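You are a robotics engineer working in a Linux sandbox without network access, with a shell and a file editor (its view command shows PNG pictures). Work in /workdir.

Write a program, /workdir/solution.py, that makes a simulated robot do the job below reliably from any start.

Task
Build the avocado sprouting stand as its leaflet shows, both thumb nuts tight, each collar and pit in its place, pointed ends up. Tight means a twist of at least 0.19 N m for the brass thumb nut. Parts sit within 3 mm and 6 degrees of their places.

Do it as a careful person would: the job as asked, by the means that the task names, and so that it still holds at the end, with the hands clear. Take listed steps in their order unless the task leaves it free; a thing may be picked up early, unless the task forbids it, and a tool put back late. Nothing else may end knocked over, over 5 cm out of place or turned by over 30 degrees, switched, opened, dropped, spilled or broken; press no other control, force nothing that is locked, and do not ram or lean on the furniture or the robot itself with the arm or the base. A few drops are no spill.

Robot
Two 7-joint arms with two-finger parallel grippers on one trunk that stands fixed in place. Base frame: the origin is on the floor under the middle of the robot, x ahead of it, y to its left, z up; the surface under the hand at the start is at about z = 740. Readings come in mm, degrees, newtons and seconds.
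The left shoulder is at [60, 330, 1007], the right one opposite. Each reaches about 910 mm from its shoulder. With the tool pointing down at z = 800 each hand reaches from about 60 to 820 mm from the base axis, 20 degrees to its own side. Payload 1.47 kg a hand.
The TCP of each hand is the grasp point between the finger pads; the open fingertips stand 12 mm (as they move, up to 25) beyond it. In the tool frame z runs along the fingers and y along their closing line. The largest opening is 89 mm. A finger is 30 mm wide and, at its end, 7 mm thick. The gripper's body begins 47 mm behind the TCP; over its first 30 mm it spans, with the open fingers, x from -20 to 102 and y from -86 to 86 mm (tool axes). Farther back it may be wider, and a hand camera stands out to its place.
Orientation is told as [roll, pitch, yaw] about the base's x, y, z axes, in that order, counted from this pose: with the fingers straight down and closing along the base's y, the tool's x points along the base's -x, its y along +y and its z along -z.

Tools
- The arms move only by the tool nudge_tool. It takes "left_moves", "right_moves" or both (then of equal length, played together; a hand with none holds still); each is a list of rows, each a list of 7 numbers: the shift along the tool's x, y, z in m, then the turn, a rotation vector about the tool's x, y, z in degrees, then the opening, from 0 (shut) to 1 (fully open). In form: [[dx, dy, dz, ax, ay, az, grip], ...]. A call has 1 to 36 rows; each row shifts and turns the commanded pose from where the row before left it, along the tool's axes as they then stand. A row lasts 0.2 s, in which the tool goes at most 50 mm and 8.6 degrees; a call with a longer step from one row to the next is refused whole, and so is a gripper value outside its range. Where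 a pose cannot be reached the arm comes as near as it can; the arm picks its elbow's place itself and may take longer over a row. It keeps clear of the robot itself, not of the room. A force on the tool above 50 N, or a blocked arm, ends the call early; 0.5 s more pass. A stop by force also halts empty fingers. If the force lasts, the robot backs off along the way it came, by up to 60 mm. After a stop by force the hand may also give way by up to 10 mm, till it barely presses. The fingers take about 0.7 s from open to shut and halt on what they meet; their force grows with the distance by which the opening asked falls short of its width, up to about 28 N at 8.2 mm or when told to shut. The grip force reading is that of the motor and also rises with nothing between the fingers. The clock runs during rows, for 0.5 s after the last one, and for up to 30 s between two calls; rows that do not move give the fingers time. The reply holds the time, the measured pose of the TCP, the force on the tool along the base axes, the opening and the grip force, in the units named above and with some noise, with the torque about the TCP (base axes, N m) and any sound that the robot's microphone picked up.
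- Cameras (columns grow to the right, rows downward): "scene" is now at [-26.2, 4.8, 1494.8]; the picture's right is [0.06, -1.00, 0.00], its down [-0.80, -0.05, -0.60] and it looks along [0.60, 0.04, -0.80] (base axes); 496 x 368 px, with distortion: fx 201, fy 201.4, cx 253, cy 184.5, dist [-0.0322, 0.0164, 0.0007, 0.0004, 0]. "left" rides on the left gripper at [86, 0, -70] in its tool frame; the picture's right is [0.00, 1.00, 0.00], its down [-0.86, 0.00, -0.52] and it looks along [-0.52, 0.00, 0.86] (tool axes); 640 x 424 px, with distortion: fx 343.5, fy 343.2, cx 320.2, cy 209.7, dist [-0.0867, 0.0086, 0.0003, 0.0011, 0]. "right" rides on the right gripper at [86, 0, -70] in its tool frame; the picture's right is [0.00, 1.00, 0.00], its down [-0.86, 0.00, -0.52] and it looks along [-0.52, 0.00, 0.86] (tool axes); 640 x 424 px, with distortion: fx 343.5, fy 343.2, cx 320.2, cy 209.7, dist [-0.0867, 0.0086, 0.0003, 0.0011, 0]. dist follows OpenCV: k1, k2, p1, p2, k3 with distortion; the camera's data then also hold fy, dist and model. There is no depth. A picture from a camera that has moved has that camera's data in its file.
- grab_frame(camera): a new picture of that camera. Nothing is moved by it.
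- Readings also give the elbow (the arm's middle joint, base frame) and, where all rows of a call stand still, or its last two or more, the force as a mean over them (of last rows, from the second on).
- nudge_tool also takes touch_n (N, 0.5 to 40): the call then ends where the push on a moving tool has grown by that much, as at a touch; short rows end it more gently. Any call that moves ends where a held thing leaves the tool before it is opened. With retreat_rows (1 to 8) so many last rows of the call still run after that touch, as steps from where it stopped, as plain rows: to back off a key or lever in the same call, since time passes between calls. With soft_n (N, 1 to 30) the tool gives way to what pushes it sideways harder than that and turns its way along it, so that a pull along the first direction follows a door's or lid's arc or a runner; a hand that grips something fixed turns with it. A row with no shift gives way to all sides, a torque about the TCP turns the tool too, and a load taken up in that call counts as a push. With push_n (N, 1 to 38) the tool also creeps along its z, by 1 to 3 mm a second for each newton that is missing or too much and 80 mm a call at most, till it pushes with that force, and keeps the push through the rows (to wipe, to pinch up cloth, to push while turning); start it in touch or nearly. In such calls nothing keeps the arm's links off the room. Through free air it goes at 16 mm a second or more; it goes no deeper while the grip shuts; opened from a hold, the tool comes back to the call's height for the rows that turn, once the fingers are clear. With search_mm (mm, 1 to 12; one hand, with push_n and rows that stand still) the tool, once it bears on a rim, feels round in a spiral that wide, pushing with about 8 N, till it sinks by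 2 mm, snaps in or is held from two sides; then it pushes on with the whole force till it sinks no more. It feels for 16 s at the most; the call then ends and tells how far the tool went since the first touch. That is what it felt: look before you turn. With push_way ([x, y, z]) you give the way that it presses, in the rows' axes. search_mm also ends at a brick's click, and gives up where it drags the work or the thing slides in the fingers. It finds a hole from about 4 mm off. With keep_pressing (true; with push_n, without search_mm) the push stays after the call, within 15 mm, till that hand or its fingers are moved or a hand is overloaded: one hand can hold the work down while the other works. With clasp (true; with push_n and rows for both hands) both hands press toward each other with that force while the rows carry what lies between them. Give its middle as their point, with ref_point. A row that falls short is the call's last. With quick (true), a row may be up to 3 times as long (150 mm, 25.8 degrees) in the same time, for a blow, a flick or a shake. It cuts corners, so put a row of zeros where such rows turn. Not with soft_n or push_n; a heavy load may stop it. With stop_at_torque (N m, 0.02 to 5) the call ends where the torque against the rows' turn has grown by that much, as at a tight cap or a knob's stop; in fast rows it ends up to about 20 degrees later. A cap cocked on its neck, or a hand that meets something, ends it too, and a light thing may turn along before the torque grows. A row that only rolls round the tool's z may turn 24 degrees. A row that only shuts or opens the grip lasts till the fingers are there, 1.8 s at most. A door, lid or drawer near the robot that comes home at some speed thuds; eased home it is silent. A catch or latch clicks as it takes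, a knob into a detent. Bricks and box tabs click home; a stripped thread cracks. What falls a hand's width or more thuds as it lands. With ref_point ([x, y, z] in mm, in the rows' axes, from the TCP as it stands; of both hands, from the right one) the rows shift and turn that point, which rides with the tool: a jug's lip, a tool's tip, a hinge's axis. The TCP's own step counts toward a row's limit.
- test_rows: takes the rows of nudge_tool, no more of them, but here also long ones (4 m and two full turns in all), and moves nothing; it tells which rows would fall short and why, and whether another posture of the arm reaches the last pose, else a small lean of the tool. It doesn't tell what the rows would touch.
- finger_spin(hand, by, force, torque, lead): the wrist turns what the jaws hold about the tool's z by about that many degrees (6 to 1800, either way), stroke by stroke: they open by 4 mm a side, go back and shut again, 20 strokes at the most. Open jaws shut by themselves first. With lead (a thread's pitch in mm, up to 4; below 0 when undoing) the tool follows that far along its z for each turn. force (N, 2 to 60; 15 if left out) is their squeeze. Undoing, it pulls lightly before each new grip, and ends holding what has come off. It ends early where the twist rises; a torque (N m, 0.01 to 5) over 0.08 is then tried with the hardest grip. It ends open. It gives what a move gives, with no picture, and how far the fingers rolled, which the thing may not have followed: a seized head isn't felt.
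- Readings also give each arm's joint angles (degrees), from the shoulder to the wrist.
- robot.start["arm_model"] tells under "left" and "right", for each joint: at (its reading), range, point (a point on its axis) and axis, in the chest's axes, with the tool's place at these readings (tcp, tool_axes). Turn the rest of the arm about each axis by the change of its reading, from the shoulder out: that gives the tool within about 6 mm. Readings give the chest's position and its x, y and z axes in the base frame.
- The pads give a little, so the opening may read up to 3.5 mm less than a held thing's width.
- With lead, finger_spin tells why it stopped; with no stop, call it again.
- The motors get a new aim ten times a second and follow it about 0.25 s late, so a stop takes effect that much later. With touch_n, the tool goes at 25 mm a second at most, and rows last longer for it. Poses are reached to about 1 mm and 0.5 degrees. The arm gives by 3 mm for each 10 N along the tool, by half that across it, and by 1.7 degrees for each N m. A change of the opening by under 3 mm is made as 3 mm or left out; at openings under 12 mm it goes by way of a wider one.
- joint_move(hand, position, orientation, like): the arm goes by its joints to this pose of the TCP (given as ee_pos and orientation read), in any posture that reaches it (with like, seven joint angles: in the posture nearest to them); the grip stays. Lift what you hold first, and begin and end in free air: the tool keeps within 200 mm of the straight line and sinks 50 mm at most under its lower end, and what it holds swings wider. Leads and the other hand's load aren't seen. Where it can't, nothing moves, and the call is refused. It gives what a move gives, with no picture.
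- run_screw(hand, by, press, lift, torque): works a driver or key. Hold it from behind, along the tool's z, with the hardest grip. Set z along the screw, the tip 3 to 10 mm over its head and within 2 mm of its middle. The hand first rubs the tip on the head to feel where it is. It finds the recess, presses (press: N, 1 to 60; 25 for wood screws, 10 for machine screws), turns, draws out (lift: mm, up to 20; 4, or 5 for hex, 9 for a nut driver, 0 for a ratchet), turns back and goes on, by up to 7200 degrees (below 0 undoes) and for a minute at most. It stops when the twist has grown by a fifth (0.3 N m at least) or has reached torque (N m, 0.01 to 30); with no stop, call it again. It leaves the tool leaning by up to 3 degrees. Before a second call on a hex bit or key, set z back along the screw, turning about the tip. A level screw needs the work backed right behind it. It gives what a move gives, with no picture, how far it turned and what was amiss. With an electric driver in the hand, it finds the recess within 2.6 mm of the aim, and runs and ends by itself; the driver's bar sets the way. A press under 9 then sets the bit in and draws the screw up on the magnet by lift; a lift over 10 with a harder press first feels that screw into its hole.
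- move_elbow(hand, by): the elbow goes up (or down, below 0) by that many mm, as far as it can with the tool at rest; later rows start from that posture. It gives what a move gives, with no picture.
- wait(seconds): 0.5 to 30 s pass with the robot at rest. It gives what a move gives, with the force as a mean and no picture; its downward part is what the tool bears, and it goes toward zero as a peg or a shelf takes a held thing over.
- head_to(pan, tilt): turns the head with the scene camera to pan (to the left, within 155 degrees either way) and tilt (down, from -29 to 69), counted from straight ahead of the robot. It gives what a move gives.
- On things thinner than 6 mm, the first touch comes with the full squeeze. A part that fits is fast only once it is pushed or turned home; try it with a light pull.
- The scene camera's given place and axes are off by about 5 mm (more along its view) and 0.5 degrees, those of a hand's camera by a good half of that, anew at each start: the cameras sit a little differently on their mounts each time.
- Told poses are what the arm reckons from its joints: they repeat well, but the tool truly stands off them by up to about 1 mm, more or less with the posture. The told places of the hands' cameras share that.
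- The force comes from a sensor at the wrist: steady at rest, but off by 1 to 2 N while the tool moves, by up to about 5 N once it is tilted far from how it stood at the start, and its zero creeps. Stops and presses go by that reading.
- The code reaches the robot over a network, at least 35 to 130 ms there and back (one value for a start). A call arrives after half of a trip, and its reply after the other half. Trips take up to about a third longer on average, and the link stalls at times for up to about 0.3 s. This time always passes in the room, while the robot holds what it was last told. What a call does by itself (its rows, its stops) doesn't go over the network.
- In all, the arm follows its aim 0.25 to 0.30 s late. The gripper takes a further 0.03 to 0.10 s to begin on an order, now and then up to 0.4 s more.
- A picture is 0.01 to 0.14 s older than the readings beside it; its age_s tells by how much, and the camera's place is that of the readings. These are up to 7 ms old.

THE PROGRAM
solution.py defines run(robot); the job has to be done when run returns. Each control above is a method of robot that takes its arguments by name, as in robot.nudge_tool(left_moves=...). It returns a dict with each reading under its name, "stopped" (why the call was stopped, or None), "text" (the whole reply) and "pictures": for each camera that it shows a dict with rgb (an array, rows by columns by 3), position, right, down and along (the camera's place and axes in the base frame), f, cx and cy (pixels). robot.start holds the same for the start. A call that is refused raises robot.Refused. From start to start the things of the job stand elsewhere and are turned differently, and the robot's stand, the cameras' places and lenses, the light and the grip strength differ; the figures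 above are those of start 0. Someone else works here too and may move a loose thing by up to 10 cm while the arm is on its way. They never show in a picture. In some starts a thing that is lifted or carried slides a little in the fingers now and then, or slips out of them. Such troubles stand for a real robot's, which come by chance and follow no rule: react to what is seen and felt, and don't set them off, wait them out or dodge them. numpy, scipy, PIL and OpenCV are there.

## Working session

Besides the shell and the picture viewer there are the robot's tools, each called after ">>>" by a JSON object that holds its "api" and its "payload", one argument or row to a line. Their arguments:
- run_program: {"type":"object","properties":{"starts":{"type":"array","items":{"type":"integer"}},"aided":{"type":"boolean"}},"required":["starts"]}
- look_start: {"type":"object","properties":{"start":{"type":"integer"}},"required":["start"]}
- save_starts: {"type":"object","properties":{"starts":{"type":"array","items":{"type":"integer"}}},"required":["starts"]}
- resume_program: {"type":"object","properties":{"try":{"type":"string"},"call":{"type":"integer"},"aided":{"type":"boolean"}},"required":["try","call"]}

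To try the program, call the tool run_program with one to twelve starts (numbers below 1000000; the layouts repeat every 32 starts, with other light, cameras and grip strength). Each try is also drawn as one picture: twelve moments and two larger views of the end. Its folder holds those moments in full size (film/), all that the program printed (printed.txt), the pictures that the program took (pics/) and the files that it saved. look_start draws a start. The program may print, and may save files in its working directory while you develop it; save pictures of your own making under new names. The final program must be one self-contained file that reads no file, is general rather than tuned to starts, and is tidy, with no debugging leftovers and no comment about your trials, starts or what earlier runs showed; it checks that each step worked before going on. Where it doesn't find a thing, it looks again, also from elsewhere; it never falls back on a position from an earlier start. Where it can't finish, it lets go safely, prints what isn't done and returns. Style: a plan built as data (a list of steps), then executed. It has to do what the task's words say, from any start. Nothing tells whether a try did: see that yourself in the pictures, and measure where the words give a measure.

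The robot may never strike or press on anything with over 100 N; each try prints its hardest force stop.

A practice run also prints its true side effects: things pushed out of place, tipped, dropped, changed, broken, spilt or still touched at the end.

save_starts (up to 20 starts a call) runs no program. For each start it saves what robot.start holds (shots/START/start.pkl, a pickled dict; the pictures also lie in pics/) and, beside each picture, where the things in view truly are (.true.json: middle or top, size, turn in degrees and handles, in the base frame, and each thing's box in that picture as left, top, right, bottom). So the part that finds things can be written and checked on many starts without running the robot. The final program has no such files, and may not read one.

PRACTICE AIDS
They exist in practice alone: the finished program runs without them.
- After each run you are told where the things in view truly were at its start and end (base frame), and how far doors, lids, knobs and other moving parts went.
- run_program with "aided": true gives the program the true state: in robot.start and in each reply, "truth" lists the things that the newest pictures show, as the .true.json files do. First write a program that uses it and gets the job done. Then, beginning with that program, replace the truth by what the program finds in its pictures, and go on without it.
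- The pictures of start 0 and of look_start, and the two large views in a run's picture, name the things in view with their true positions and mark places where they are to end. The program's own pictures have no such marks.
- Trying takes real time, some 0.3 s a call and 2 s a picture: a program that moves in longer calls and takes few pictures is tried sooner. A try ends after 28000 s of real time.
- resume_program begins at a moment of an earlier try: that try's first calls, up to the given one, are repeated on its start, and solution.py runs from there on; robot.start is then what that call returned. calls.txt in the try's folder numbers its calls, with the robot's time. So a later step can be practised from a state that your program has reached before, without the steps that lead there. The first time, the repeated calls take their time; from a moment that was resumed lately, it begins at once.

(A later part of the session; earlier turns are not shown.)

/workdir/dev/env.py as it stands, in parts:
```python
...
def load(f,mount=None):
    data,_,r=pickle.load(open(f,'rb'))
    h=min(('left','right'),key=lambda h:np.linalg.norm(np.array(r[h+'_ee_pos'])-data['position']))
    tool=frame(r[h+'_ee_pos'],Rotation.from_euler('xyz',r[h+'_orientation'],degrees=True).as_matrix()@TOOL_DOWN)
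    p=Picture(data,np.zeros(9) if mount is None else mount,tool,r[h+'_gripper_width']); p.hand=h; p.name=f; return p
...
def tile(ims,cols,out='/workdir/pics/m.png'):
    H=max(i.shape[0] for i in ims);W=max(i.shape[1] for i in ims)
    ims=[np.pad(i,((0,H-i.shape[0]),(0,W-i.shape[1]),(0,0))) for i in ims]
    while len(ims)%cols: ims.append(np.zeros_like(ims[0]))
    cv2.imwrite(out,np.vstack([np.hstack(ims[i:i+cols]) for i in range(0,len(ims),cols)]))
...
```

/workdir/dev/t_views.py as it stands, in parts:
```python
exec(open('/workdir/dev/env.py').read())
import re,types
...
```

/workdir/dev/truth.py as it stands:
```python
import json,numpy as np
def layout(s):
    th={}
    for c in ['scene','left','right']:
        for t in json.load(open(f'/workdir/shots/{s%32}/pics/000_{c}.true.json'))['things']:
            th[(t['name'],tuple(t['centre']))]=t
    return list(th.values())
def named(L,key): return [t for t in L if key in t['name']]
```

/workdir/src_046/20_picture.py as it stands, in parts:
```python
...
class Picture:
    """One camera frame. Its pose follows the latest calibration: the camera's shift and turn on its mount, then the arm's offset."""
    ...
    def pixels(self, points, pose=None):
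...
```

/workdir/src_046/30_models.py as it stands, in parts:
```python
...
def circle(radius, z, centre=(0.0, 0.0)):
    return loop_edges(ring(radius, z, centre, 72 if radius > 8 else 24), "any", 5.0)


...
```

View /workdir/runs/054_start606/film.png

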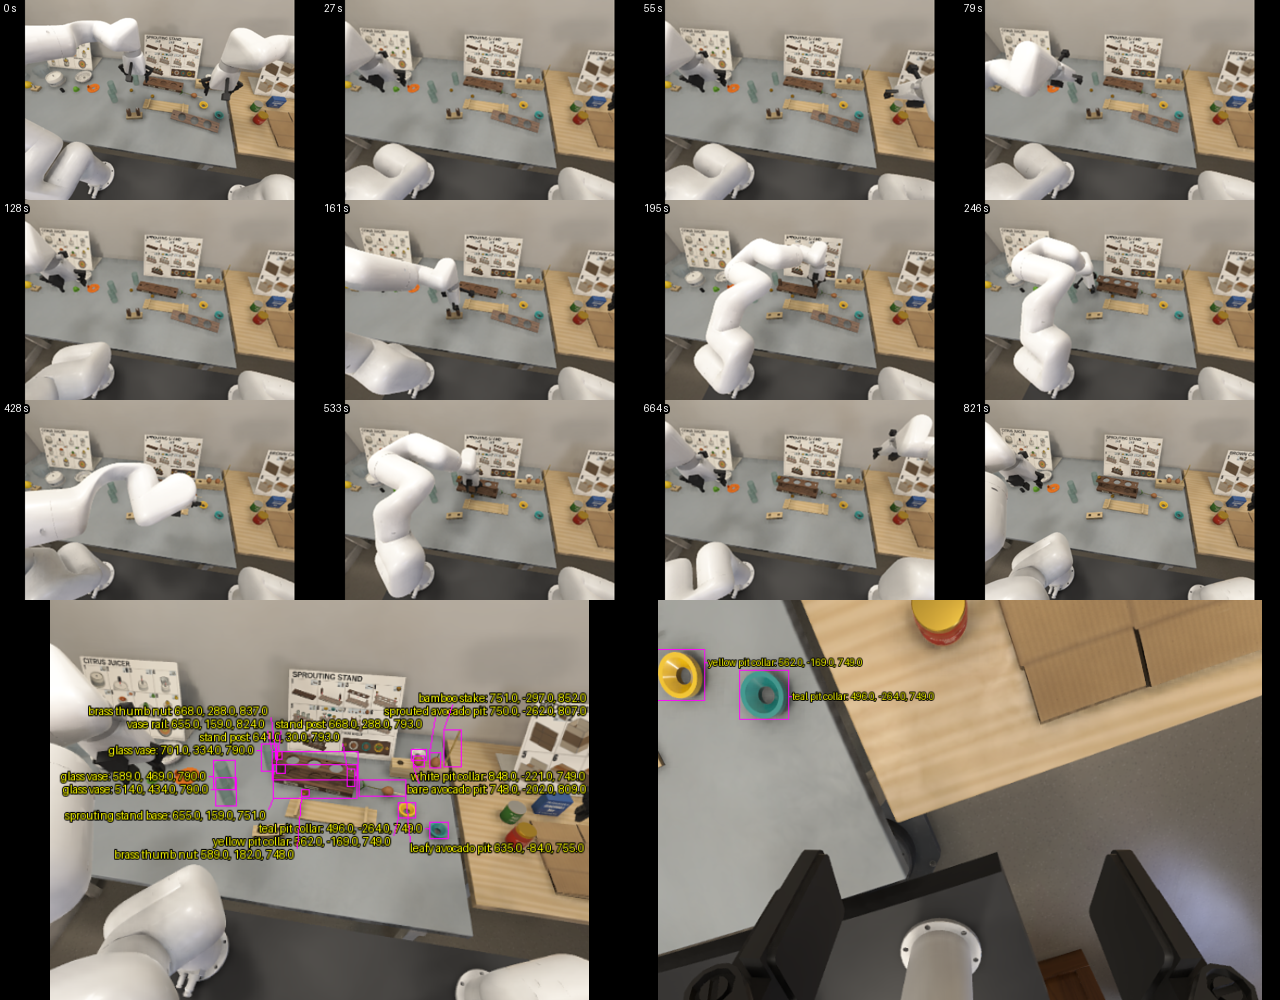

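```bash
cd /workdir; cat > /tmp/a.py <<'P'
exec(open('/workdir/dev/env.py').read())
ims=[]
for f in sorted(glob.glob('runs/054_start606/pics/*.png')):
    n=int(os.path.basename(f)[:3])
    if n<125: continue
    d=json.load(open(f[:-3]+'json'))
    if d['position'][2]<900 :
        d['rgb']=cv2.imread(f)[:,:,::-1].copy(); p=Picture(d,np.zeros(9)); u=p.pixels(np.array([589.,182,748]))
        print(n,np.round(d['position']),np.round(d['along'],2),u)
        im=cv2.imread(f); cv2.circle(im,tuple(u.astype(int)),30,(0,0,255),1); cv2.putText(im,str(n),(5,20),0,0.7,(0,0,255),2); ims.append(im)
tile(ims[-9:],3)
P
python /tmp/a.py; cat src/6*.py | head -400; ls src
```

```text
125 [ 390. -191.  894.] [ 0.35  0.46 -0.82] [250.82 443.16]
129 [ 390. -190.  839.] [ 0.35  0.45 -0.82] [227.34 496.15]
131 [ 390. -190.  839.] [ 0.35  0.45 -0.82] [227.11 495.92]
142 [558. 406. 893.] [ 0.37 -0.36 -0.86] [113.33 329.49]
146 [558. 406. 838.] [ 0.37 -0.36 -0.86] [ 66.63 408.67]
148 [558. 406. 839.] [ 0.37 -0.36 -0.86] [ 67.06 408.21]
165 [674. 184. 893.] [-0.52 -0.   -0.86] [323.63 204.01]
195 [674. 183. 894.] [-0.52 -0.   -0.86] [321.26 203.98]
226 [675. 183. 894.] [-0.52 -0.   -0.86] [321.85 205.17]
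255 [675. 182. 894.] [-0.52 -0.   -0.85] [320.96 205.29]
285 [674. 184. 895.] [-0.52 -0.   -0.86] [323.4  204.09]
316 [674. 184. 894.] [-0.52 -0.   -0.85] [323.22 202.68]
346 [675. 184. 894.] [-0.52 -0.   -0.86] [323.02 204.95]
379 [675. 184. 894.] [-0.52 -0.   -0.86] [322.34 206.57]
# ---------------------------------------------------------------- what stands where


class Thing:
    """Something on the table; a part has a goal in the base's frame once it is built in.

    The rail's pose is upright even if it is overturned, which only its stake hole tells.
    """

    def __init__(self, kind, pose, doubtful=False):
        self.kind, self.pose = kind, pose
        self.goal = None
        self.doubtful, self.lost, self.overturned = doubtful, False, False
        self.bounded = None

    @property
    def movable(self):
        return self.goal is None and self.kind in STOCK and not self.lost

    def bounds(self):
        """The lowest and highest corner of a box around each of its solids."""
        if self.bounded is not self.pose:
            corners = [moved(self.pose, solid.corners) for solid in self.kind.solids]
            self.boxes, self.bounded = [(points.min(0), points.max(0)) for points in corners], self.pose
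        return self.boxes


class Scene:
    def __init__(self, places=()):
        self.places = places
        self.things = []
        self.shadows = []
        self.base = None
        self.table = None
        self.clutter = np.zeros((0, 2))
        self.slid = {kind: np.zeros(3) for kind in (BASE, RACK, HOLDER)}

    def add(self, kind, pose, doubtful=False):
        self.things.append(Thing(kind, pose, doubtful))
        return self.things[-1]

    def loose(self, kind):
        return [thing for thing in self.things if thing.kind is kind and thing.goal is None]

    def riders(self, board):
        """The things that are built into the base or stand in the rack or the posts' holder."""
        if board is self.base:
            return [thing for thing in self.things if thing.goal is not None]
        return [thing for thing in self.things if thing is not board and board.kind in (RACK, HOLDER)
                and board.kind.solids[0].distance(thing.pose[None, :3, 3], board.pose) < -2]

    def forget(self, part):
        """Drop a thing from the scene. With one that stands in the rack, the rack and all in it go: it may have been shifted.

        A part leaves a shadow, which the hands keep clear of till the part is found again or that spot has been looked at.
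        """
        loads = [[rack, *self.riders(rack)] for rack in self.loose(RACK)]
        for thing in next((load for load in loads if part in load), [part]):
            self.things.remove(thing)
            thing.lost = True
            if thing.kind in STOCK:
                self.shadows.append(thing)

    def carry(self, thing, pose):
        """Give a thing a new pose; all that rides on it goes along."""
        change = pose @ inverse(thing.pose)
        for rider in self.riders(thing):
            rider.pose = change @ rider.pose
        thing.pose = pose

    @contextlib.contextmanager
    def carried(self, board, pose):
        """The scene as it would be with a board at another pose."""
        poses = {thing: thing.pose for thing in self.things}
        self.carry(board, pose)
        try:
            yield
        finally:
            for thing, before in poses.items():
                thing.pose = before

    def boards(self, part):
        """The boards near a part that can be slid away from it."""
        near = self.distances(moved(part.pose, [(0, 0, part.kind.middle)]), part, 110.0)
        return [thing for thing, distance in near.items() if thing.kind in self.slid and -2 < distance < 110]

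    def astray(self, kind, step=0.0):
        """By how much a board that is no part of the stand has been slid too far to be left there, after a further step."""
        return max(0.0, float(np.linalg.norm(self.slid[kind] + step)) - SHOVE - 1) if kind in (RACK, HOLDER) else 0.0

    @contextlib.contextmanager
    def cleared(self, gone):
        """The scene as it would be without these things."""
        things, self.things = self.things, [thing for thing in self.things if thing not in gone]
        try:
            yield
        finally:
            self.things = things

    @contextlib.contextmanager
    def filled(self, places):
        """The scene as it will be once these places are filled."""
        with self.cleared(()):
            for place in places:
                for part in self.loose(place.kind)[:1]:
                    self.things.remove(part)
                self.add(place.kind, self.base.pose @ place.goal).goal = place.goal
            yield

    def distances(self, points, without=None, within=25.0):
        """How far the points keep from each thing that is near them."""
        x, y, z = np.ascontiguousarray(points.T)
        least, most = points.min(0) - within, points.max(0) + within
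        result = {}
        for thing in self.things + self.shadows:
            for solid, (low, high) in zip(thing.kind.solids, thing.bounds()) if thing is not without else ():
                if (high > least).all() and (low < most).all():
                    near = ((z < high[2] + within) & (x > low[0] - within) & (x < high[0] + within)
                            & (y > low[1] - within) & (y < high[1] + within))
                    if near.any():
                        result[thing] = min(result.get(thing, within), solid.distance(points[near], thing.pose))
        return result

    def clearance(self, points, without=None):
        return min([points[:, 2].min() - TABLE, 25.0, *self.distances(points, without).values()])

    def headroom(self, forearm, without=None):
        """How far a forearm at this pose keeps from all things."""
        corners = moved(forearm, FOREARM.corners)
        least, most = corners.min(0) - 25, corners.max(0) + 25
        return min([25.0] + [FOREARM.distance(moved(thing.pose, thing.kind.cloud), forearm) for thing in self.things + self.shadows
                             if thing is not without and any((high > least).all() and (low < most).all() for low, high in thing.bounds())])

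    def from_under(self, tool, cloud):
        """Poses from this one on that take the tool's points out from under a leaflet beside it: first up, then sideways."""
        for face in (leaflet.pose @ LEAFLET_FACE for leaflet in self.loose(LEAFLET)):
            aside, (x, y, z) = (inverse(face) @ tool)[0, 3], moved(inverse(face) @ tool, cloud).T
            room = -y / face[2, 1]
            under = (y > 15) & (np.abs(x) < 220) & (z + room * face[2, 2] < 320)
            if under.any() and abs(aside) > 190:
                raised = shifted(tool, np.clip(room[under].min() - 40, 0, 80) * UP)
                return [tool, raised, shifted(raised, math.copysign(230 - np.abs(x[under]).min(), aside) * face[:3, 0])]
        return [tool]

    def inland(self, points):
        """How far the points keep from the table's edge."""
        return min(cv2.pointPolygonTest(self.table, tuple(map(float, point[:2])), True) for point in points)

    def neighbours(self, poses, without):
        """The loose parts near any of these poses, the nearest first."""
        near = self.distances(np.array([pose[:3, 3] + 30 * UP for pose in poses]), without, 130.0)
        return sorted((thing for thing, distance in near.items() if thing.movable and distance < 130), key=near.get)

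    def views(self, pictures, subject, reach=150):
        """The pictures, for finding a thing near where it is known to be."""
        own = (BASE, RAIL) if subject is self.base else ()
        screens = [thing for thing in self.things if thing is not subject and gap(thing.pose, subject.pose) < 400
                   and not (thing.kind in own and thing.goal is not None)]
        return Views(pictures, *[(middle - reach, middle + reach) for middle in subject.pose[:2, 3]], screens)

    def built(self, kind):
        return [thing for thing in self.things if thing.kind is kind and thing.goal is not None]

    def kind_of(self, thing):
        """A thing's kind; the base with its rail on is seen and gripped as the stand."""
        return STAND if thing is self.base and self.built(RAIL) else thing.kind

    def occupant(self, place):
        return next((thing for thing in self.things if thing.goal is place.goal), None)

    def search(self, views, kind, *supposed):
        """The likeliest pose of a part that may have fallen anywhere, also onto the stand or into it, as (pose, merit)."""
        if kind is STAKE and self.built(RAIL):
            pose, merit = views.leaning_stake(self.base.pose)
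            if merit > kind.seen + 0.2:
                return pose, merit
        seats = [self.base.pose @ place.goal for place in self.places if place.kind.layer == kind.layer and not self.occupant(place)]
        for thing in self.things:
            misleading = thing.movable or thing.kind.layer == kind.layer or kind is STAKE
            if misleading and not any(thing.pose is pose for pose in supposed):
                views.hide(thing.kind.shape(thing.pose))
        self.keep_on_table(views)
        poses = [*supposed, *seats, *views.resting_poses(kind, TABLE)]
        views.keep_within(moved(self.base.pose, BASE.solids[0].corners[:4])[:, :2], -5)
        for level in (BASE_HEIGHT, RAIL_TOP)[:1 + len(self.built(RAIL))]:
            poses += views.resting_poses(kind, TABLE + level)
        near = [pose for pose in poses if any(gap(pose, other) < 40 for other in supposed)]
        pose, merit = views.likeliest(kind, near)
        if merit > kind.seen + 0.4:
            return pose, merit
        return max((pose, merit), views.likeliest(kind, [far for far in poses if not any(far is other for other in near)]), key=second)

    def missing(self, kind):
        return STOCK.get(kind, 1) - sum(thing.kind is kind for thing in self.things)

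    def incomplete(self, wanted):
        return any(self.missing(kind) > 0 for kind in (*STOCK, wanted))

    def chart(self, pictures):
        """The pictures, for finding things on the table's top in front of the leaflet."""
        views = Views(pictures)
        if self.base is None:
            self.table = views.table_top()
        self.keep_on_table(views)
        for pose in () if self.loose(LEAFLET) else views.find_leaflet():
            for leaflet in (pose, *views.leaflets_beside(pose)):
                self.add(LEAFLET, leaflet)
            self.keep_on_table(views)
        return views

    def keep_on_table(self, views):
        views.keep_within(self.table, -15)
        for leaflet in self.loose(LEAFLET):
            views.hide(LEAFLET.shape(leaflet.pose))
            views.keep_off(leaflet.pose, (-215, 215), (15, 400))

    def take_stock(self, pictures, mirages=None):
        """Find all that is not known yet. Gives the new parts.

        A later search is told what has proved false. It also looks for parts that have fallen over,
        and supposes the rack to hold what it does not show clearly.
        """
        views, known = self.chart(pictures), len(self.things)
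        for thing in self.things:
            if thing.kind is not REST:
                views.hide(thing.kind.shape(thing.pose))

        def note(kind, search):
            for pose in search(self.missing(kind)) if self.missing(kind) > 0 else ():
                if not any(other.kind is kind and gap(pose, other.pose) < 15 for other in mirages or ()):
                    self.add(kind, pose)
                    if kind is not RACK:
                        views.hide(kind.shape(pose))

        def in_rack(kind, seat):
            seats = [frame((*moved(rack.pose, RACK_SEATS[seat])[:2], TABLE + RACK_SEATS[seat][2])) for rack in self.loose(RACK)]
            fits = [Views(pictures).fit(kind, pose, (10, 10, 0.01, 0.01, 0.01, 10)) for pose in seats]
            return best_of(fits, 0.3) or (seats if mirages is not None else [])

        note(RAIL, lambda count: views.find_rail())
        note(POST, lambda count: views.find(POST, TABLE + HOLDER_FLOOR, count))
        posts = [post.pose for post in self.loose(POST)]
        if len(posts) == 2 and gap(*posts) < 65:
            note(HOLDER, lambda count: [flat(*(posts[0] + posts[1])[:2, 3] / 2, TABLE, heading(posts[1][:3, 3] - posts[0][:3, 3]))])
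        note(RACK, lambda count: views.find_rack())
        for name in ("bare", "sprouted"):
            note(PITS[name], lambda count: in_rack(PITS[name], name))
        note(STAKE, lambda count: in_rack(STAKE, "stake"))
        for rack in self.loose(RACK):
            views.hide(RACK.shape(rack.pose))
        note(PITS["leafy"], lambda count: best_of(views.lying_poses(PITS["leafy"]), 0.2))
        for kind in COLLARS.values():
            note(kind, lambda count: views.find(kind))
        note(NUT, lambda count: views.find(NUT, count=count))
        note(REST, lambda count: views.find(REST, yaws=BOARD_YAWS))
        note(VASE, lambda count: views.find(VASE, count=count))
        for kind in () if mirages is None else STOCK:
            note(kind, lambda count: best_of([self.search(self.chart(pictures), kind)], 0.6))
        for rest in self.loose(REST):
            views.hide(REST.shape(rest.pose))
        self.clutter = views.clutter()
        found = [thing for thing in self.things[known:] if thing.movable]
        for part in found:
            part.doubtful = mirages is not None
        return found
00_head.py
05_sizes.py
10_geometry.py
20_picture.py
25_colour.py
30_models.py
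35_calibration.py
40_finding.py
50_hand.py
60_scene.py
70_planning.py
75_looking.py
80_building.py
90_plan.py
```

View /workdir/pics/m.png

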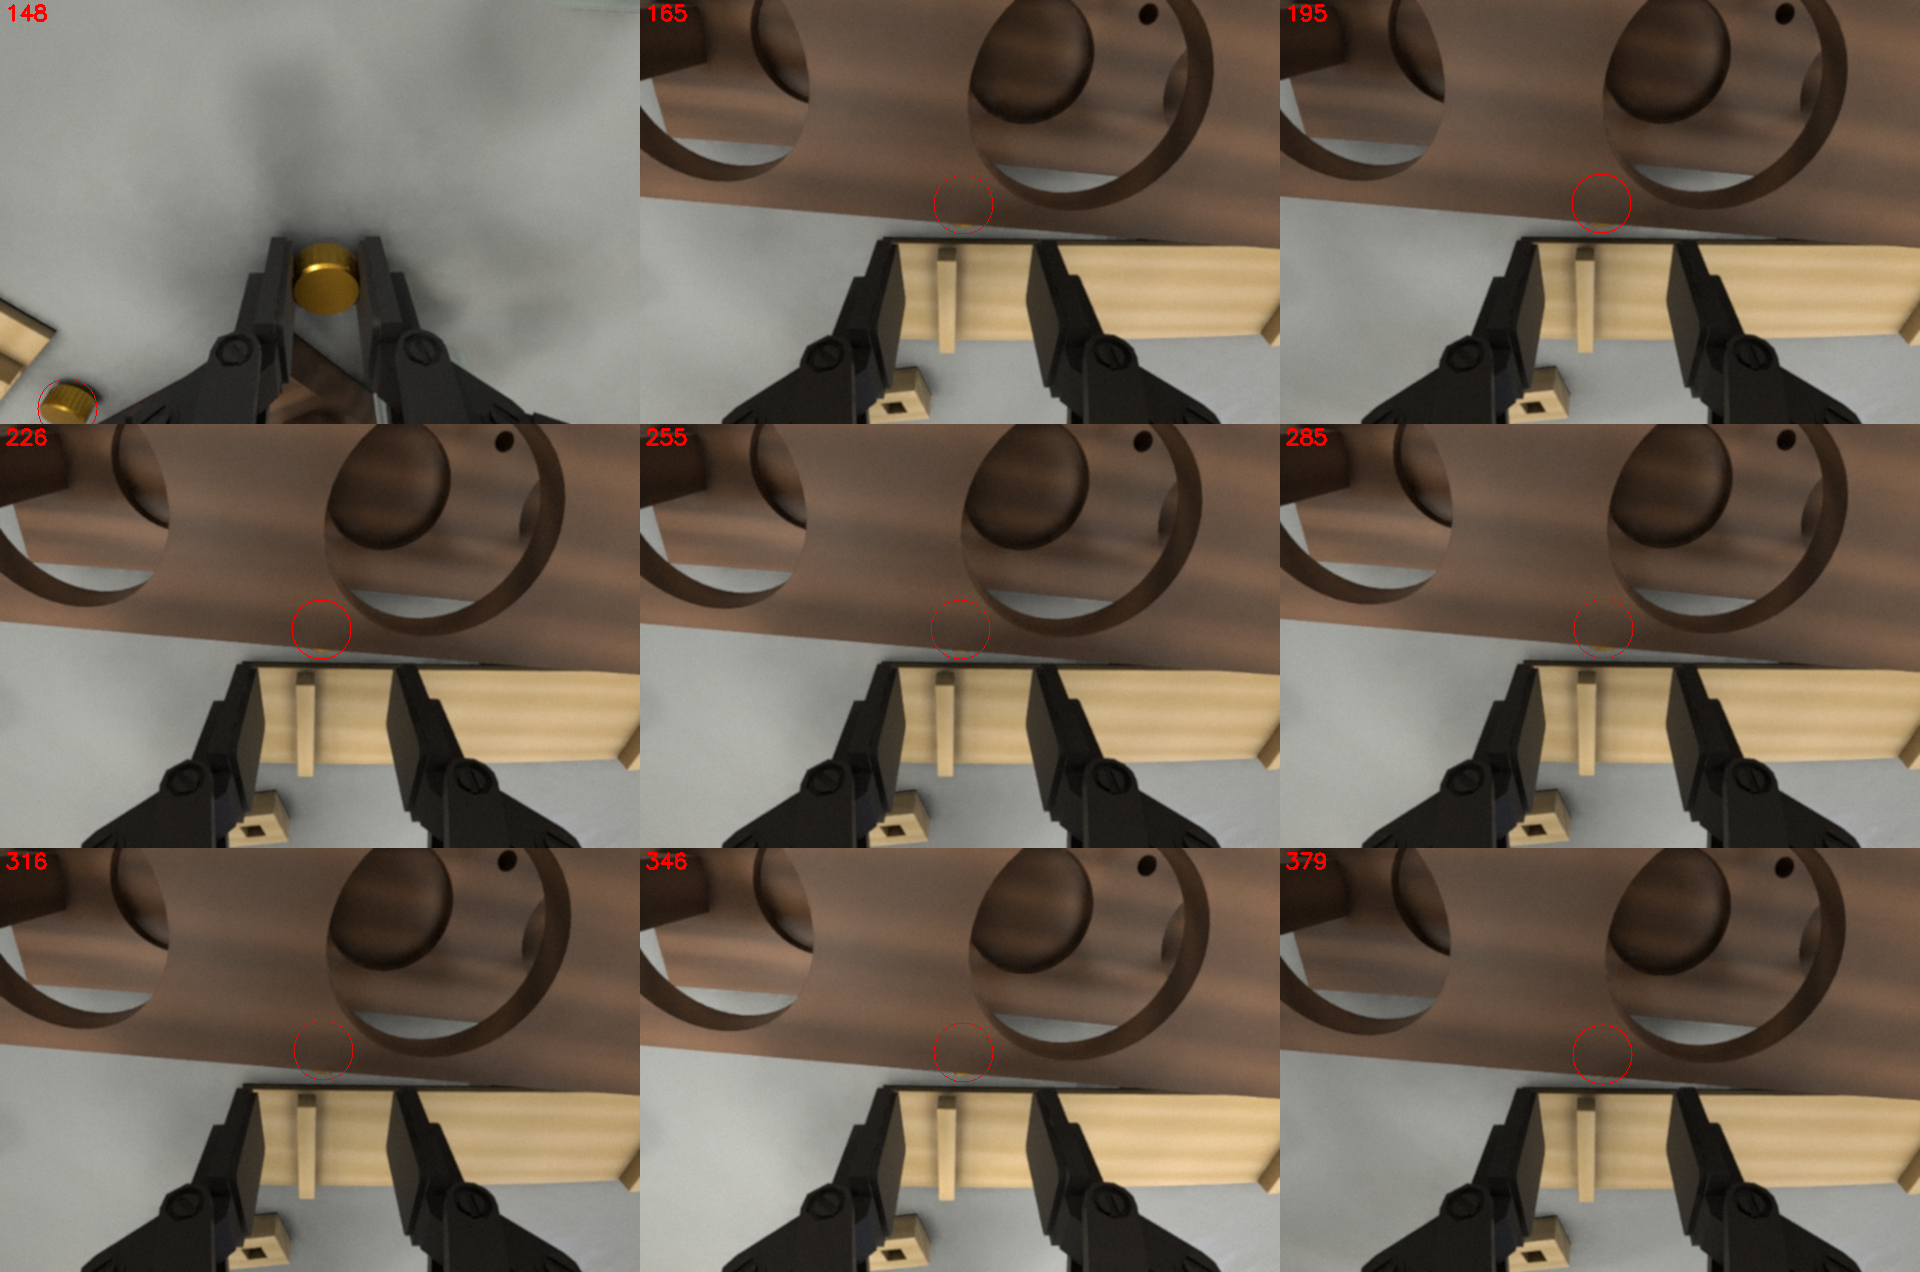

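```bash
cd /workdir; cat src/70_planning.py
```

```text
# ---------------------------------------------------------------- planning

TIP_IN_VIEW = (-20, -10, 0, 10, 20, 30, 60)
DETOURS = ((0, 0, 0), (0, 120, 0), (0, -70, 0), (0, 0, 45), (45, 0, 0))
THIN = STAKE, POST, PITS["sprouted"], PITS["leafy"]
HANDLES = {RAIL: (0, 20, 39), RACK: (0, 20, 40, 60, 80), BASE: (0, 20, 40, 60, 80), HOLDER: (0, 30), STAND: (120, 135)}


def grip_on(kind, pitch, along=0.0, lying=False):
    """The tool's pose in a part's frame when it holds the part with this pitch."""
    cos, sin = math.cos(math.radians(pitch)), abs(math.sin(math.radians(pitch)))
    aside = -np.clip(pitch / 4, -7, 7) if kind.height < 30 else 0.0
    if lying:
        along += math.copysign(max(0.0, 10 * sin + 15 * cos + 0.5 - kind.width / 2), pitch)
    turn = tool_turn(0, pitch)
    return frame((along, 0, kind.low + 10 * cos + (15 - abs(aside)) * sin) - turn @ (aside, 0, finger_reach(kind.width) - 10), turn)


def pinch_on(kind, pitch, aside, inset, skew=0.0):
    """Like grip_on, with the part's middle this far from the pads' centre line and from their end."""
    turn = rotation((skew, 0, 0)) @ tool_turn(0, pitch)
    return frame((0, 0, kind.middle) - turn @ (aside, 0, finger_reach(kind.width) - 1.5 - inset), turn)


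def grip_across(kind, pitch, height, depth):
    """Like grip_on, for a part on its side: at this height on it, with the pads reaching so far past its axis at the most."""
    turn = tool_turn(0, pitch)
    along = math.copysign(max(0.0, 10 * abs(turn[0, 2]) + 15 * abs(turn[2, 2]) - depth), pitch)
    return frame((along, 0, height) - turn @ (0, 0, finger_reach(kind.width) - 10), turn)


def either_way(sizes):
    return [value for size in sizes for value in sorted({size, -size}, reverse=True)]


def cheapest(options):
    return min(filter(None, options), key=lambda option: option.cost, default=None)


def tightness(distances):
    """What it costs to pass things at these distances."""
    return sum((12 - room) ** 2 / 10 + 20 / room - 20 / 12 if room >= 0.5 else math.inf for room in distances if room < 12)


class Grip:
    """A way to hold a part: the tool's pose in the part's frame, the turns about its axis to try and a cost of its own."""

    def __init__(self, tool, turns, cost=0.0, only_carries=False):
        self.tool, self.turns, self.cost = tool, turns, cost
        self.sets_upright = not only_carries and tool[2, 2] < -0.1 and abs(tool[2, 1]) < 0.1


@functools.lru_cache(maxsize=None)
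def grips(kind, posture):
    if kind in HANDLES:
        return [Grip(flat(0, 0, higher, turn) @ grip_on(kind, pitch, along), (0,), (abs(along) - HANDLES[kind][0]) / 4 + 10 * higher)
                for higher in (0, 2) for along in either_way(HANDLES[kind]) for turn in (0, 180)
                for pitch in either_way((0, 15, 30, 45) if kind is STAND else (0, 15))]
    turns = range(0, 360, 90 if kind.sides else 10 if posture == 1 else 15)
    pitches = (60, 50, 70, 40, 80) if posture else (0, 10, 20, 30, 40)
    if kind.layer == "pit":
        pitches = (*pitches, 100, 110, 120, 130, 140, 150) if posture else (40, 50, 60, 70) if kind is PITS["leafy"] else pitches
        behind_leaves = (40, 50) if kind is PITS["leafy"] else ()
        return [Grip(pinch_on(kind, pitch, -np.sign(pitch * (90 - abs(pitch))) * (15 - inset), inset, skew), turns,
                     cost + abs(skew) + 40 * (pitch in behind_leaves) + 5 * (pitch < 10))
                for inset, skews, cost in ((2.7, (0,), 0), (1.2, (0,), 20), (2.7, (15, 30), 10), (-0.3, (0,), 50))
                for skew in either_way(skews) if posture or not skew for pitch in either_way(pitches)]
    if posture and kind.height < 30:
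        turning = [Grip(pinch_on(kind, pitch, aside, 3.0), turns, abs(aside)) for aside in either_way((0, 4, 8, 11))
                   for pitch in either_way((55, 60, 35, 30, 90) if posture == 1 else (150, 145, 125, 120))]
        return turning + [Grip(kind.rest(2) @ grip.tool, turns) for grip in grips(kind, 0) if posture == 2]
    if kind is STAKE:
        raising = [Grip(frame((0, 0, -24 * lying)) @ grip_on(kind, pitch, lying=lying), turns,
                        60 * (lying > posture) + 50 * (pitch not in TIP_IN_VIEW))
                   for lying in (False, True)[posture > 0:] for pitch in either_way(range(30 * lying, 71, 10))]
    else:
        raising = [Grip(grip_on(kind, pitch, lying=posture > 0), turns) for pitch in either_way(pitches)]
    heights = kind.middle + {POST: 17, VASE: 32, STAKE: 42}.get(kind, 0) * np.array(either_way((0, 1, 2) if kind is STAKE else (0, 1)))
    depths = {kind.width / 2 - 0.5: 0, **{POST: {5.0: 15, -1.0: 25}, VASE: {5.0: 15}}.get(kind, {})}
    return raising + [Grip(grip_across(kind, pitch, height, depth), turns, cost + abs(height - kind.middle) / 4, only_carries=True)
                      for depth, cost in depths.items() if posture for height in heights for pitch in either_way((90, 70, 110, 50, 130))]


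def rake_with(turn):
    """A way to lay the shut fingers on a part's top: with their tip's lower edge a little beyond its middle."""
    edge = -np.sign(turn[2].round(3)) * (15, 7, finger_reach(0) - 1.5)
    return Grip(frame(11 * unit(turn[:, 2] * (1, 1, 0)) - 4 * UP - turn @ edge, turn), range(0, 360, 5), abs(edge[0]))


RAKES = [rake_with(tool_turn(0, *slant * np.array(way))) for slant in (45, 55, 65) for way in ((0, 1), (0, -1), (1, 0))]


class Stance:
    """One way for a hand to be at a part: the tool's pose, how wide the fingers are and which way they leave."""

    def __init__(self, cost, turn, tool, opening, way):
        self.cost, self.turn, self.tool, self.opening, self.way = cost, turn, tool, opening, way


class Move:
    """How one hand takes a part up and sets it down, in its place (final) or on the table. The other hand may fetch it for this one."""

    def __init__(self, part, goal, hand, grip, pick, place):
        self.part, self.goal, self.hand, self.grip, self.pick, self.place = part, goal, hand, grip, pick, place
        self.cost = grip.cost + pick.cost + place.cost
        self.final, self.fetch = grip not in RAKES, None


class Planner:
    EASY = 70.0
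    HOPELESS = 170.0

    def __init__(self, scene, hands):
        self.scene, self.hands = scene, hands
        self.answers = {}

    def rise(self, part, pose):
        """How far a part has to go up from a pose to be free."""
        cloud = moved(pose, part.kind.core)
        return next((z for z in range(10, 130, 4) if self.scene.clearance(cloud + z * UP, part) > 8), 130)

    def in_the_way(self, part, pose):
        """The loose parts that lie in or over a part's room at this pose. What only touches it where it is does not count."""
        cloud = moved(pose, part.kind.core) + np.arange(0, 90, 8)[:, None, None] * UP
        touching = self.scene.distances(cloud[0], part) if pose is part.pose else {}
        return [thing for thing, distance in self.scene.distances(cloud[1:].reshape(-1, 3), part).items()
                if distance < min(touching.get(thing, 0.0), 0.0) - 1 and thing.movable and thing.pose[2, 3] > pose[2, 3] - thing.kind.width
                and not (part.kind is RAIL and thing.kind in COLLARS.values())]

    def crowding(self, part, pose, tool, opening, way):
        """What it costs to bring the gripper this way to this pose and to close it there."""
        sweep = np.array([0, 12, 30, 60])[:, None, None] * way
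        points = moved(tool, gripper_cloud(round(opening))) + sweep
        room = [3 * (points[0, :, 2].min() - TABLE - 1)]
        for thing, distance in self.scene.distances(points.reshape(-1, 3), part, 16.0).items() if room[0] > 0.5 else ():
            if distance > 2 and thing.kind in THIN:
                cloud = (moved(thing.pose, thing.kind.cloud) - sweep).reshape(-1, 3)
                distance = min(distance, *(solid.distance(cloud, tool) for solid in GRIPPER_SOLIDS))
            room.append(distance - 2 * (thing.goal is None))
        if part.kind is PITS["leafy"]:
            room.append(part.kind.solids[-1].distance(points.reshape(-1, 3), pose))
        if part.kind.height > 60:
            room.append(part.kind.solids[-1 - (part.kind is PITS["leafy"])].distance(
                points[:, -len(GRIPPER_BODY):].reshape(-1, 3), pose) + 4)
        if min(room) < 0.5 or self.scene.clearance(moved(tool, gripper_cloud(round(min(opening, part.kind.width)))), part) < -0.6:
            return math.inf
        return tightness(room)

    def reachable(self, hand, pose, grip, rise):
        """The turns in which a hand can hold a part at this pose and lift it, each as (effort, turn, tool), the easiest first."""
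        options = []
        for turn in grip.turns:
            tool = pose @ flat(0, 0, 0, turn) @ grip.tool
            slant = angle_between(tool[:3, 2], -UP)
            if slant < (82 if tool[2, 3] > TABLE + 150 else 72):
                spare, twist = hand.spare_reach(shifted(tool, rise * UP)), abs(hand.twist(tool))
                if spare > 4 and twist < (150 if slant < 25 else 110):
                    options.append(((slant / 12) ** 2 + (twist / 60) ** 2 + 60 / spare, turn, tool))
        return sorted(options, key=lambda option: option[0])

    def stance(self, hand, part, pose, grip, rise, limit):
        """The best stance of a hand at a part in this pose that costs less than limit, or None."""
        question = hand, part, pose.tobytes(), grip, tuple(thing.pose.tobytes() for thing in self.scene.things if thing is not part)
        tried, best = self.answers.get(question, (0.0, None))
        if not best and limit > tried:
            bound = limit
            for effort, turn, tool in self.reachable(hand, pose, grip, rise):
                effort += tightness([self.scene.headroom(hand.forearm(tool), part)]) if effort < bound - 0.5 else 0.0
                for room, narrowness in ((22, 0), (12, 3)):
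                    opening = min(part.kind.width + room, FULL_OPENING)
                    for way in (UP, -tool[:3, 2])[:1 + (tool[2, 2] > -0.99)]:
                        if effort + narrowness < bound - 0.5:
                            cost = effort + narrowness + self.crowding(part, pose, tool, opening, way)
                            if cost < bound:
                                best, bound = Stance(cost, turn, tool, opening, way), cost
            self.answers[question] = limit, best
        return best if best and best.cost < limit else None

    def transfer(self, part, goal, upright_tool=False, limit=HOPELESS):
        """The best way to take a part from where it is to a goal with one hand, or None."""
        if self.in_the_way(part, part.pose) or self.in_the_way(part, goal):
            return None
        rises = self.rise(part, part.pose), self.rise(part, goal)
        best = None
        for grip in grips(part.kind, posture_of(part.pose)):
            usable = tilt(goal) > 45 or grip.sets_upright and (grip.tool[2, 2] < -0.999 or not upright_tool)
            for hand in self.hands if usable else ():
                pick = self.stance(hand, part, part.pose, grip, rises[0], limit - grip.cost)
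                place = pick and self.stance(hand, part, goal, grip, rises[1], limit - grip.cost - pick.cost)
                if place:
                    best = Move(part, goal, hand, grip, pick, place)
                    limit = best.cost
        return best

    def handover(self, rail, goal):
        """The best way for one hand to fetch the overturned rail and for the other to bring it to a goal, or None."""

        def ways(pose):
            rise = self.rise(rail, pose)
            for hand, grip in itertools.product(self.hands, grips(RAIL, 0)):
                stance = grip.tool[2, 2] < -0.999 and self.stance(hand, rail, pose, grip, rise, self.HOPELESS)
                if stance:
                    yield Move(rail, goal, hand, grip, stance, stance)

        pairs = [(fetch, move) for fetch, move in itertools.product(ways(rail.pose), ways(goal)) if fetch.hand is not move.hand
                 and fetch.grip.tool[0, 0] * move.grip.tool[0, 0] > 0 and abs(fetch.grip.tool[0, 3] - move.grip.tool[0, 3]) > 55]
        if not pairs or self.in_the_way(rail, rail.pose) or self.in_the_way(rail, goal):
            return None
        fetch, move = min(pairs, key=lambda pair: pair[0].cost + pair[1].cost)
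        move.fetch, move.cost = fetch, (fetch.cost + move.cost) / 2
        return move

    def hardship(self, part, limit=HOPELESS):
        """What it costs at the least to take a part up; the limit if that is not less."""
        rise = self.rise(part, part.pose)
        for grip in () if self.in_the_way(part, part.pose) else grips(part.kind, posture_of(part.pose)):
            for hand in self.hands:
                stance = self.stance(hand, part, part.pose, grip, rise, limit - grip.cost)
                limit = grip.cost + stance.cost if stance else limit
        return limit

    def can_be_taken(self, part, limit=HOPELESS):
        return self.hardship(part, limit) < limit

    def misplacement(self, board, step=0.0):
        """What it costs if a board stands near the table's edge after a step, or so that it has to be slid back in the end."""
        astray = self.scene.astray(board.kind, step)
        return 30 * (astray > 0) + astray + max(0.0, 150 - self.scene.inland(board.pose[None, :3, 3] + step)) / 5

    def shove(self, thing, measure, worth):
        """The slide of a board or a part that brings a measure of hardship lowest, if that is under worth; or None."""
        start, load = thing.pose, [thing, *self.scene.riders(thing)]
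        cloud = moved(start, np.vstack([solid.cloud(5) for solid in thing.kind.solids]))
        present = self.scene.distances(cloud, thing)
        best = None
        for length, way in itertools.product((SHOVE / 2, SHOVE, 1.7 * SHOVE, 2.5 * SHOVE), range(0, 360, 30)):
            step = length * compass(way)
            goal = shifted(start, step)
            swept = self.scene.distances(np.vstack([cloud + step * share for share in (0.25, 0.5, 0.75, 1)]), thing)
            rest = length / 4 + self.misplacement(thing, step)
            if (rest < worth and self.scene.inland(goal[None, :3, 3]) > 50
                    and all(room > min(present.get(other, 4), 4) - 0.5 for other, room in swept.items() if other not in load)):
                with self.scene.carried(thing, goal):
                    rest += measure(worth)
                move = rest < worth and (self.rake if thing.movable else self.slide)(thing, goal)
                if move:
                    best, worth, move.final, move.cost = move, rest, False, move.cost + rest
        return best

    def slide(self, board, goal):
        """The best way to grip a board and slide it to a goal, or None."""
        best, limit = None, self.HOPELESS
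        held = Thing(STAND, board.pose) if self.scene.kind_of(board) is STAND else board
        for grip in grips(held.kind, 0):
            for hand in self.hands:
                pick = self.stance(hand, held, board.pose, grip, 0, limit - grip.cost)
                with self.scene.carried(board, goal):
                    place = pick and self.stance(hand, held, goal, grip, 0, limit - grip.cost - pick.cost)
                if place:
                    best = Move(board, goal, hand, grip, pick, place)
                    limit = best.cost
        return best

    def touching(self, hand, part, pose, tool, way):
        """What it costs to bring the shut fingers this way onto a part."""
        return tightness([self.scene.headroom(hand.forearm(tool), part)]) + self.crowding(part, pose, tool, 0, way)

    def rake(self, part, goal):
        """The best way to lay the shut fingers on a part, clear of any root and shoot, and to draw it back to a goal; or None."""
        step, best, limit = (goal - part.pose)[:3, 3], None, self.HOPELESS
        middle = moved(part.pose, (0, 0, part.kind.middle))
        top = frame(middle + (part.kind.width if posture_of(part.pose) == 1 else part.kind.height) / 2 * UP)
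        for grip, hand in itertools.product(RAKES, self.hands) if top[2, 3] < TABLE + 55 else ():
            for effort, turn, tool in self.reachable(hand, top, grip, RAKE_ROOM):
                effort += grip.cost + tightness(solid.distance(moved(tool, gripper_cloud(0)), part.pose) for solid in part.kind.solids[3:])
                for way in (UP, -tool[:3, 2]) if angle_between(step, -tool[:3, 2] * (1, 1, 0)) < 50 else ():
                    cost = effort
                    for share in (0, 1, 0.35, 0.7):
                        if cost < limit:
                            there = [shifted(pose, share * step) for pose in (part.pose, tool)]
                            cost = max(cost, effort + self.touching(hand, part, *there, UP if share else way))
                    if cost < limit:
                        stance = Stance((cost - grip.cost) / 2, turn, tool, 0.0, way)
                        best, limit = Move(part, goal, hand, grip, stance, stance), cost
        return best

    def pressing(self, part, pose):
        """The best way to press on a built-in part with the shut fingers, or None."""
        moves = []
        for hand, roll in itertools.product(self.hands, either_way((0, 20, 30, 40))):
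            slant = tool_turn(0, 0, roll)
            grip = Grip(frame(part.kind.height * UP - slant @ (0, -6 * np.sign(roll), finger_reach(0)), slant), range(0, 360, 15))
            for effort, turn, tool in self.reachable(hand, pose, grip, 40):
                effort += self.touching(hand, part, pose, tool, UP)
                stance = Stance(effort / 2, turn, tool, 0.0, UP)
                moves.append(effort < self.HOPELESS and Move(part, pose, hand, grip, stance, stance))
        return cheapest(moves)

    @staticmethod
    def rests(part, posture, x, y):
        """The poses in which a part may be set down at a spot. A small one that is turned over is let go of just above it."""
        lift = TURNING_ROOM * (posture != posture_of(part.pose) and part.kind.height < 30)
        yaws = range(0, 360, 45) if posture == 1 else (heading(part.pose[:, 0]),)
        return [flat(x, y, TABLE + lift, yaw) @ part.kind.rest(posture) for yaw in yaws]

    def free_spots(self, part, posture, shun):
        """Poses on the open table, far from those to shun, where a part can be set down; the roomiest first."""
        spots = []
        for x in range(360, 721, 40):
            for y in range(-400, 401, 40):
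                bare = (np.linalg.norm(self.scene.clutter - (x, y), axis=1) > 90).all()
                far = all(gap(frame((x, y, 0)), other) > 150 for other in shun)
                for pose in self.rests(part, posture, x, y) if bare and far else ():
                    cloud = moved(pose, part.kind.cloud)
                    room = min([self.scene.inland(cloud[::5]) - 30, 70, *self.scene.distances(cloud, part, 70.0).values()])
                    if room > 15:
                        spots.append((pose, room - math.hypot(x - 500, y) / 12))
        return [pose for pose, _ in sorted(spots, key=second, reverse=True)]

    def aside(self, part, onward, shun=(), limit=math.inf):
        """A move to a free spot on the table, with the cost of going on from there; None if that is not under the limit.

        A fallen part is turned toward upright on the way. Where that is hard, it may be carried as it lies.
        """
        present = posture_of(part.pose)
        best = self.relay(part, max(present - 1, int(not part.kind.stands)), onward, shun, limit)
        if present and part.kind.stands and (not best or best.cost > self.EASY):
            return self.relay(part, present, onward, shun, best.cost - 35 if best else limit) or best
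        return best

    def relay(self, part, posture, onward, shun, limit):
        start, found, least = part.pose, [], self.hardship(part) + 20
        for spot in self.free_spots(part, posture, shun)[:120] if least < min(limit, self.HOPELESS) else ():
            part.pose = spot
            rest = onward()
            part.pose = start
            move = rest is not None and self.transfer(part, spot, limit=min(limit - rest - 20, self.HOPELESS))
            if move:
                move.final, move.cost = False, move.cost + rest + 20
            if move or rest is not None and least + rest > limit - 20:
                found.append(move)
            if len(found) > 5 or move and move.cost < self.EASY:
                break
        return cheapest(found)

    def drawing_out(self, part):
        """A move that draws a part to where it can be gripped or, first, one that takes the rack or the stake out of its way; or None."""
        racks = self.scene.loose(RACK)
        riders = [thing for rack in racks for thing in self.scene.riders(rack) if thing is not part]
        with self.scene.cleared(racks + riders):
            free = self.shove(part, lambda limit: self.hardship(part, limit), self.HOPELESS)

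        def measure(limit):
            move = self.rake(part, free.goal)
            with self.scene.carried(part, free.goal):
                return (move.cost + self.hardship(part)) / 2 if move else limit

        return free and (cheapest(self.shove(rack, measure, measure(2 * self.HOPELESS) - 30) for rack in racks)
                         or self.rake(part, free.goal)
                         or cheapest(self.aside(stake, lambda: 0.0, [part.pose]) for stake in riders if stake.kind is STAKE))

    def unblocked(self, parts, own_move, places=(), depth=2):
        """The best move that one of these parts has or, if it has no good one, the move of a thing that is in its way."""
        best = cheapest(map(own_move, parts))
        for part in parts if depth and (not best or best.cost > 2 * self.EASY) else ():
            for other in self.scene.neighbours((part.pose, *places), part)[:4]:
                with self.scene.cleared([other]):
                    freed = own_move(part)
                if freed and (not best or freed.cost + 40 < best.cost):
                    shun = part.pose, freed.goal, self.scene.base.pose
                    best = cheapest([best, self.unblocked([other], lambda thing: self.aside(thing, lambda: freed.cost, shun),
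                                                          depth=0 if best else depth - 1)])
            present = self.hardship(part)
            for board in self.scene.boards(part) if present > self.EASY and (not best or best.part is part or not best.part.kind.stands) else ():
                best = self.shove(board, lambda limit: self.hardship(part, limit), present - 30) or best
        return best

    def next_move(self, parts, goal, upright_tool):
        """The move that best brings one of these parts nearer to the goal, straight or by way of the table."""

        def onward(part):
            posture = posture_of(part.pose)
            if posture and part.kind.height < 30:
                turns = (self.transfer(part, pose) for pose in self.rests(part, posture - 1, *part.pose[:2, 3]))
                return next((move.cost + 30 * posture for move in turns if move and move.cost < self.EASY), None)
            move = self.transfer(part, goal, upright_tool)
            return move and move.cost

        def own_move(part):
            move = self.transfer(part, goal, upright_tool)
            if move and move.cost < self.EASY or self.in_the_way(part, goal):
                return move
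            return self.aside(part, lambda: onward(part), limit=move.cost if move else math.inf) or move

        self.answers.clear()
        if parts[0].overturned:
            return self.unblocked(parts, lambda rail: self.handover(rail, goal), (goal,))
        return (cheapest(self.transfer(part, goal, upright_tool, self.EASY) for part in parts) or self.unblocked(parts, own_move, (goal,))
                or cheapest(map(self.drawing_out, parts)))

    def room_making(self, places):
        """A move for a part that the growing stand would hem in, or None."""
        base = self.scene.base
        self.answers.clear()

        def remoteness(_):
            tools = [base.pose @ place.goal @ frame((0, 0, 30), TOOL_DOWN) for place in places if place.kind is NUT]
            return 4 * max(0.0, 40 - min(max(hand.spare_reach(tool) for hand in self.hands) for tool in tools))

        nearer = remoteness(0) > 120 and self.shove(base, remoteness, remoteness(0))
        if nearer:
            return nearer
        for part in [thing for thing in self.scene.things if thing.movable]:
            first = next(index for index, place in enumerate(places) if place.kind is part.kind)

            def onward():
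                with self.scene.filled(places[:first]):
                    move = self.transfer(part, base.pose @ places[first].goal, part.kind is NUT)
                return move and move.cost

            cloud = moved(part.pose, part.kind.cloud)
            if BASE.solids[0].distance(cloud, base.pose) < 90:
                with self.scene.filled(places[:first]):
                    free = self.can_be_taken(part, self.EASY / 2) and STAND_ROOM.distance(cloud, base.pose) > 0
                move = not free and self.unblocked([part], lambda thing: self.aside(thing, onward))
                if move:
                    return move
        return None

    def route(self, hand, goal):
        """Poses that take a hand, with what it holds, to a goal over all that is in the way.

        A detour tells how far the way is drawn toward the robot at first, midway and at last.
        """
        cloud = np.vstack([gripper_cloud(width) for width in {round(hand.opening), round(hand.opening if hand.part else hand.asked)}])
        if hand.part:
            cloud = np.vstack([cloud, moved(hand.hold, hand.part.kind.cloud)])

        def clearance(pose):
            return min(self.scene.clearance(moved(pose, cloud), hand.part), self.scene.headroom(hand.forearm(pose), hand.part) + 8)

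        start, spare = hand.aim, 90 if hand.strained else 15
        leaving, arriving = (min(16.0, clearance(pose) - 1) for pose in (start, goal))
        (*way_out, start), (*way_in, goal) = (self.scene.from_under(pose, cloud) for pose in (start, goal))
        lowest = max(start[2, 3], goal[2, 3])
        best = -math.inf, None
        for height, (first, midway, last) in itertools.product(np.arange(lowest, max(1240, lowest + 1), 25), DETOURS):
            up, down = way_out + hand.climb(start, height, spare, first), (way_in + hand.climb(goal, height, spare, last))[::-1]
            middle = shifted(hand.line(up[-1], down[0], count=2)[0], (-midway, 0, 0))
            across = [up[-1], hand.within_reach(hand.clear_of_shoulder(middle), spare), down[0]]
            slack = 0.0
            for corners, need, worst in ((up, leaving, -11.0), (across, 16.0, -math.inf), (down, arriving, -math.inf)):
                for pose in hand.through(corners, 15.0):
                    if slack > best[0]:
                        slack = min(slack, max(clearance(pose) - need, worst))
            if slack > best[0]:
                best = slack, up + across + down
            if slack == 0:
                break
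        if best[0] < -12:
            raise Trouble("there is no free way for the hand")
        return hand.through(best[1])
```

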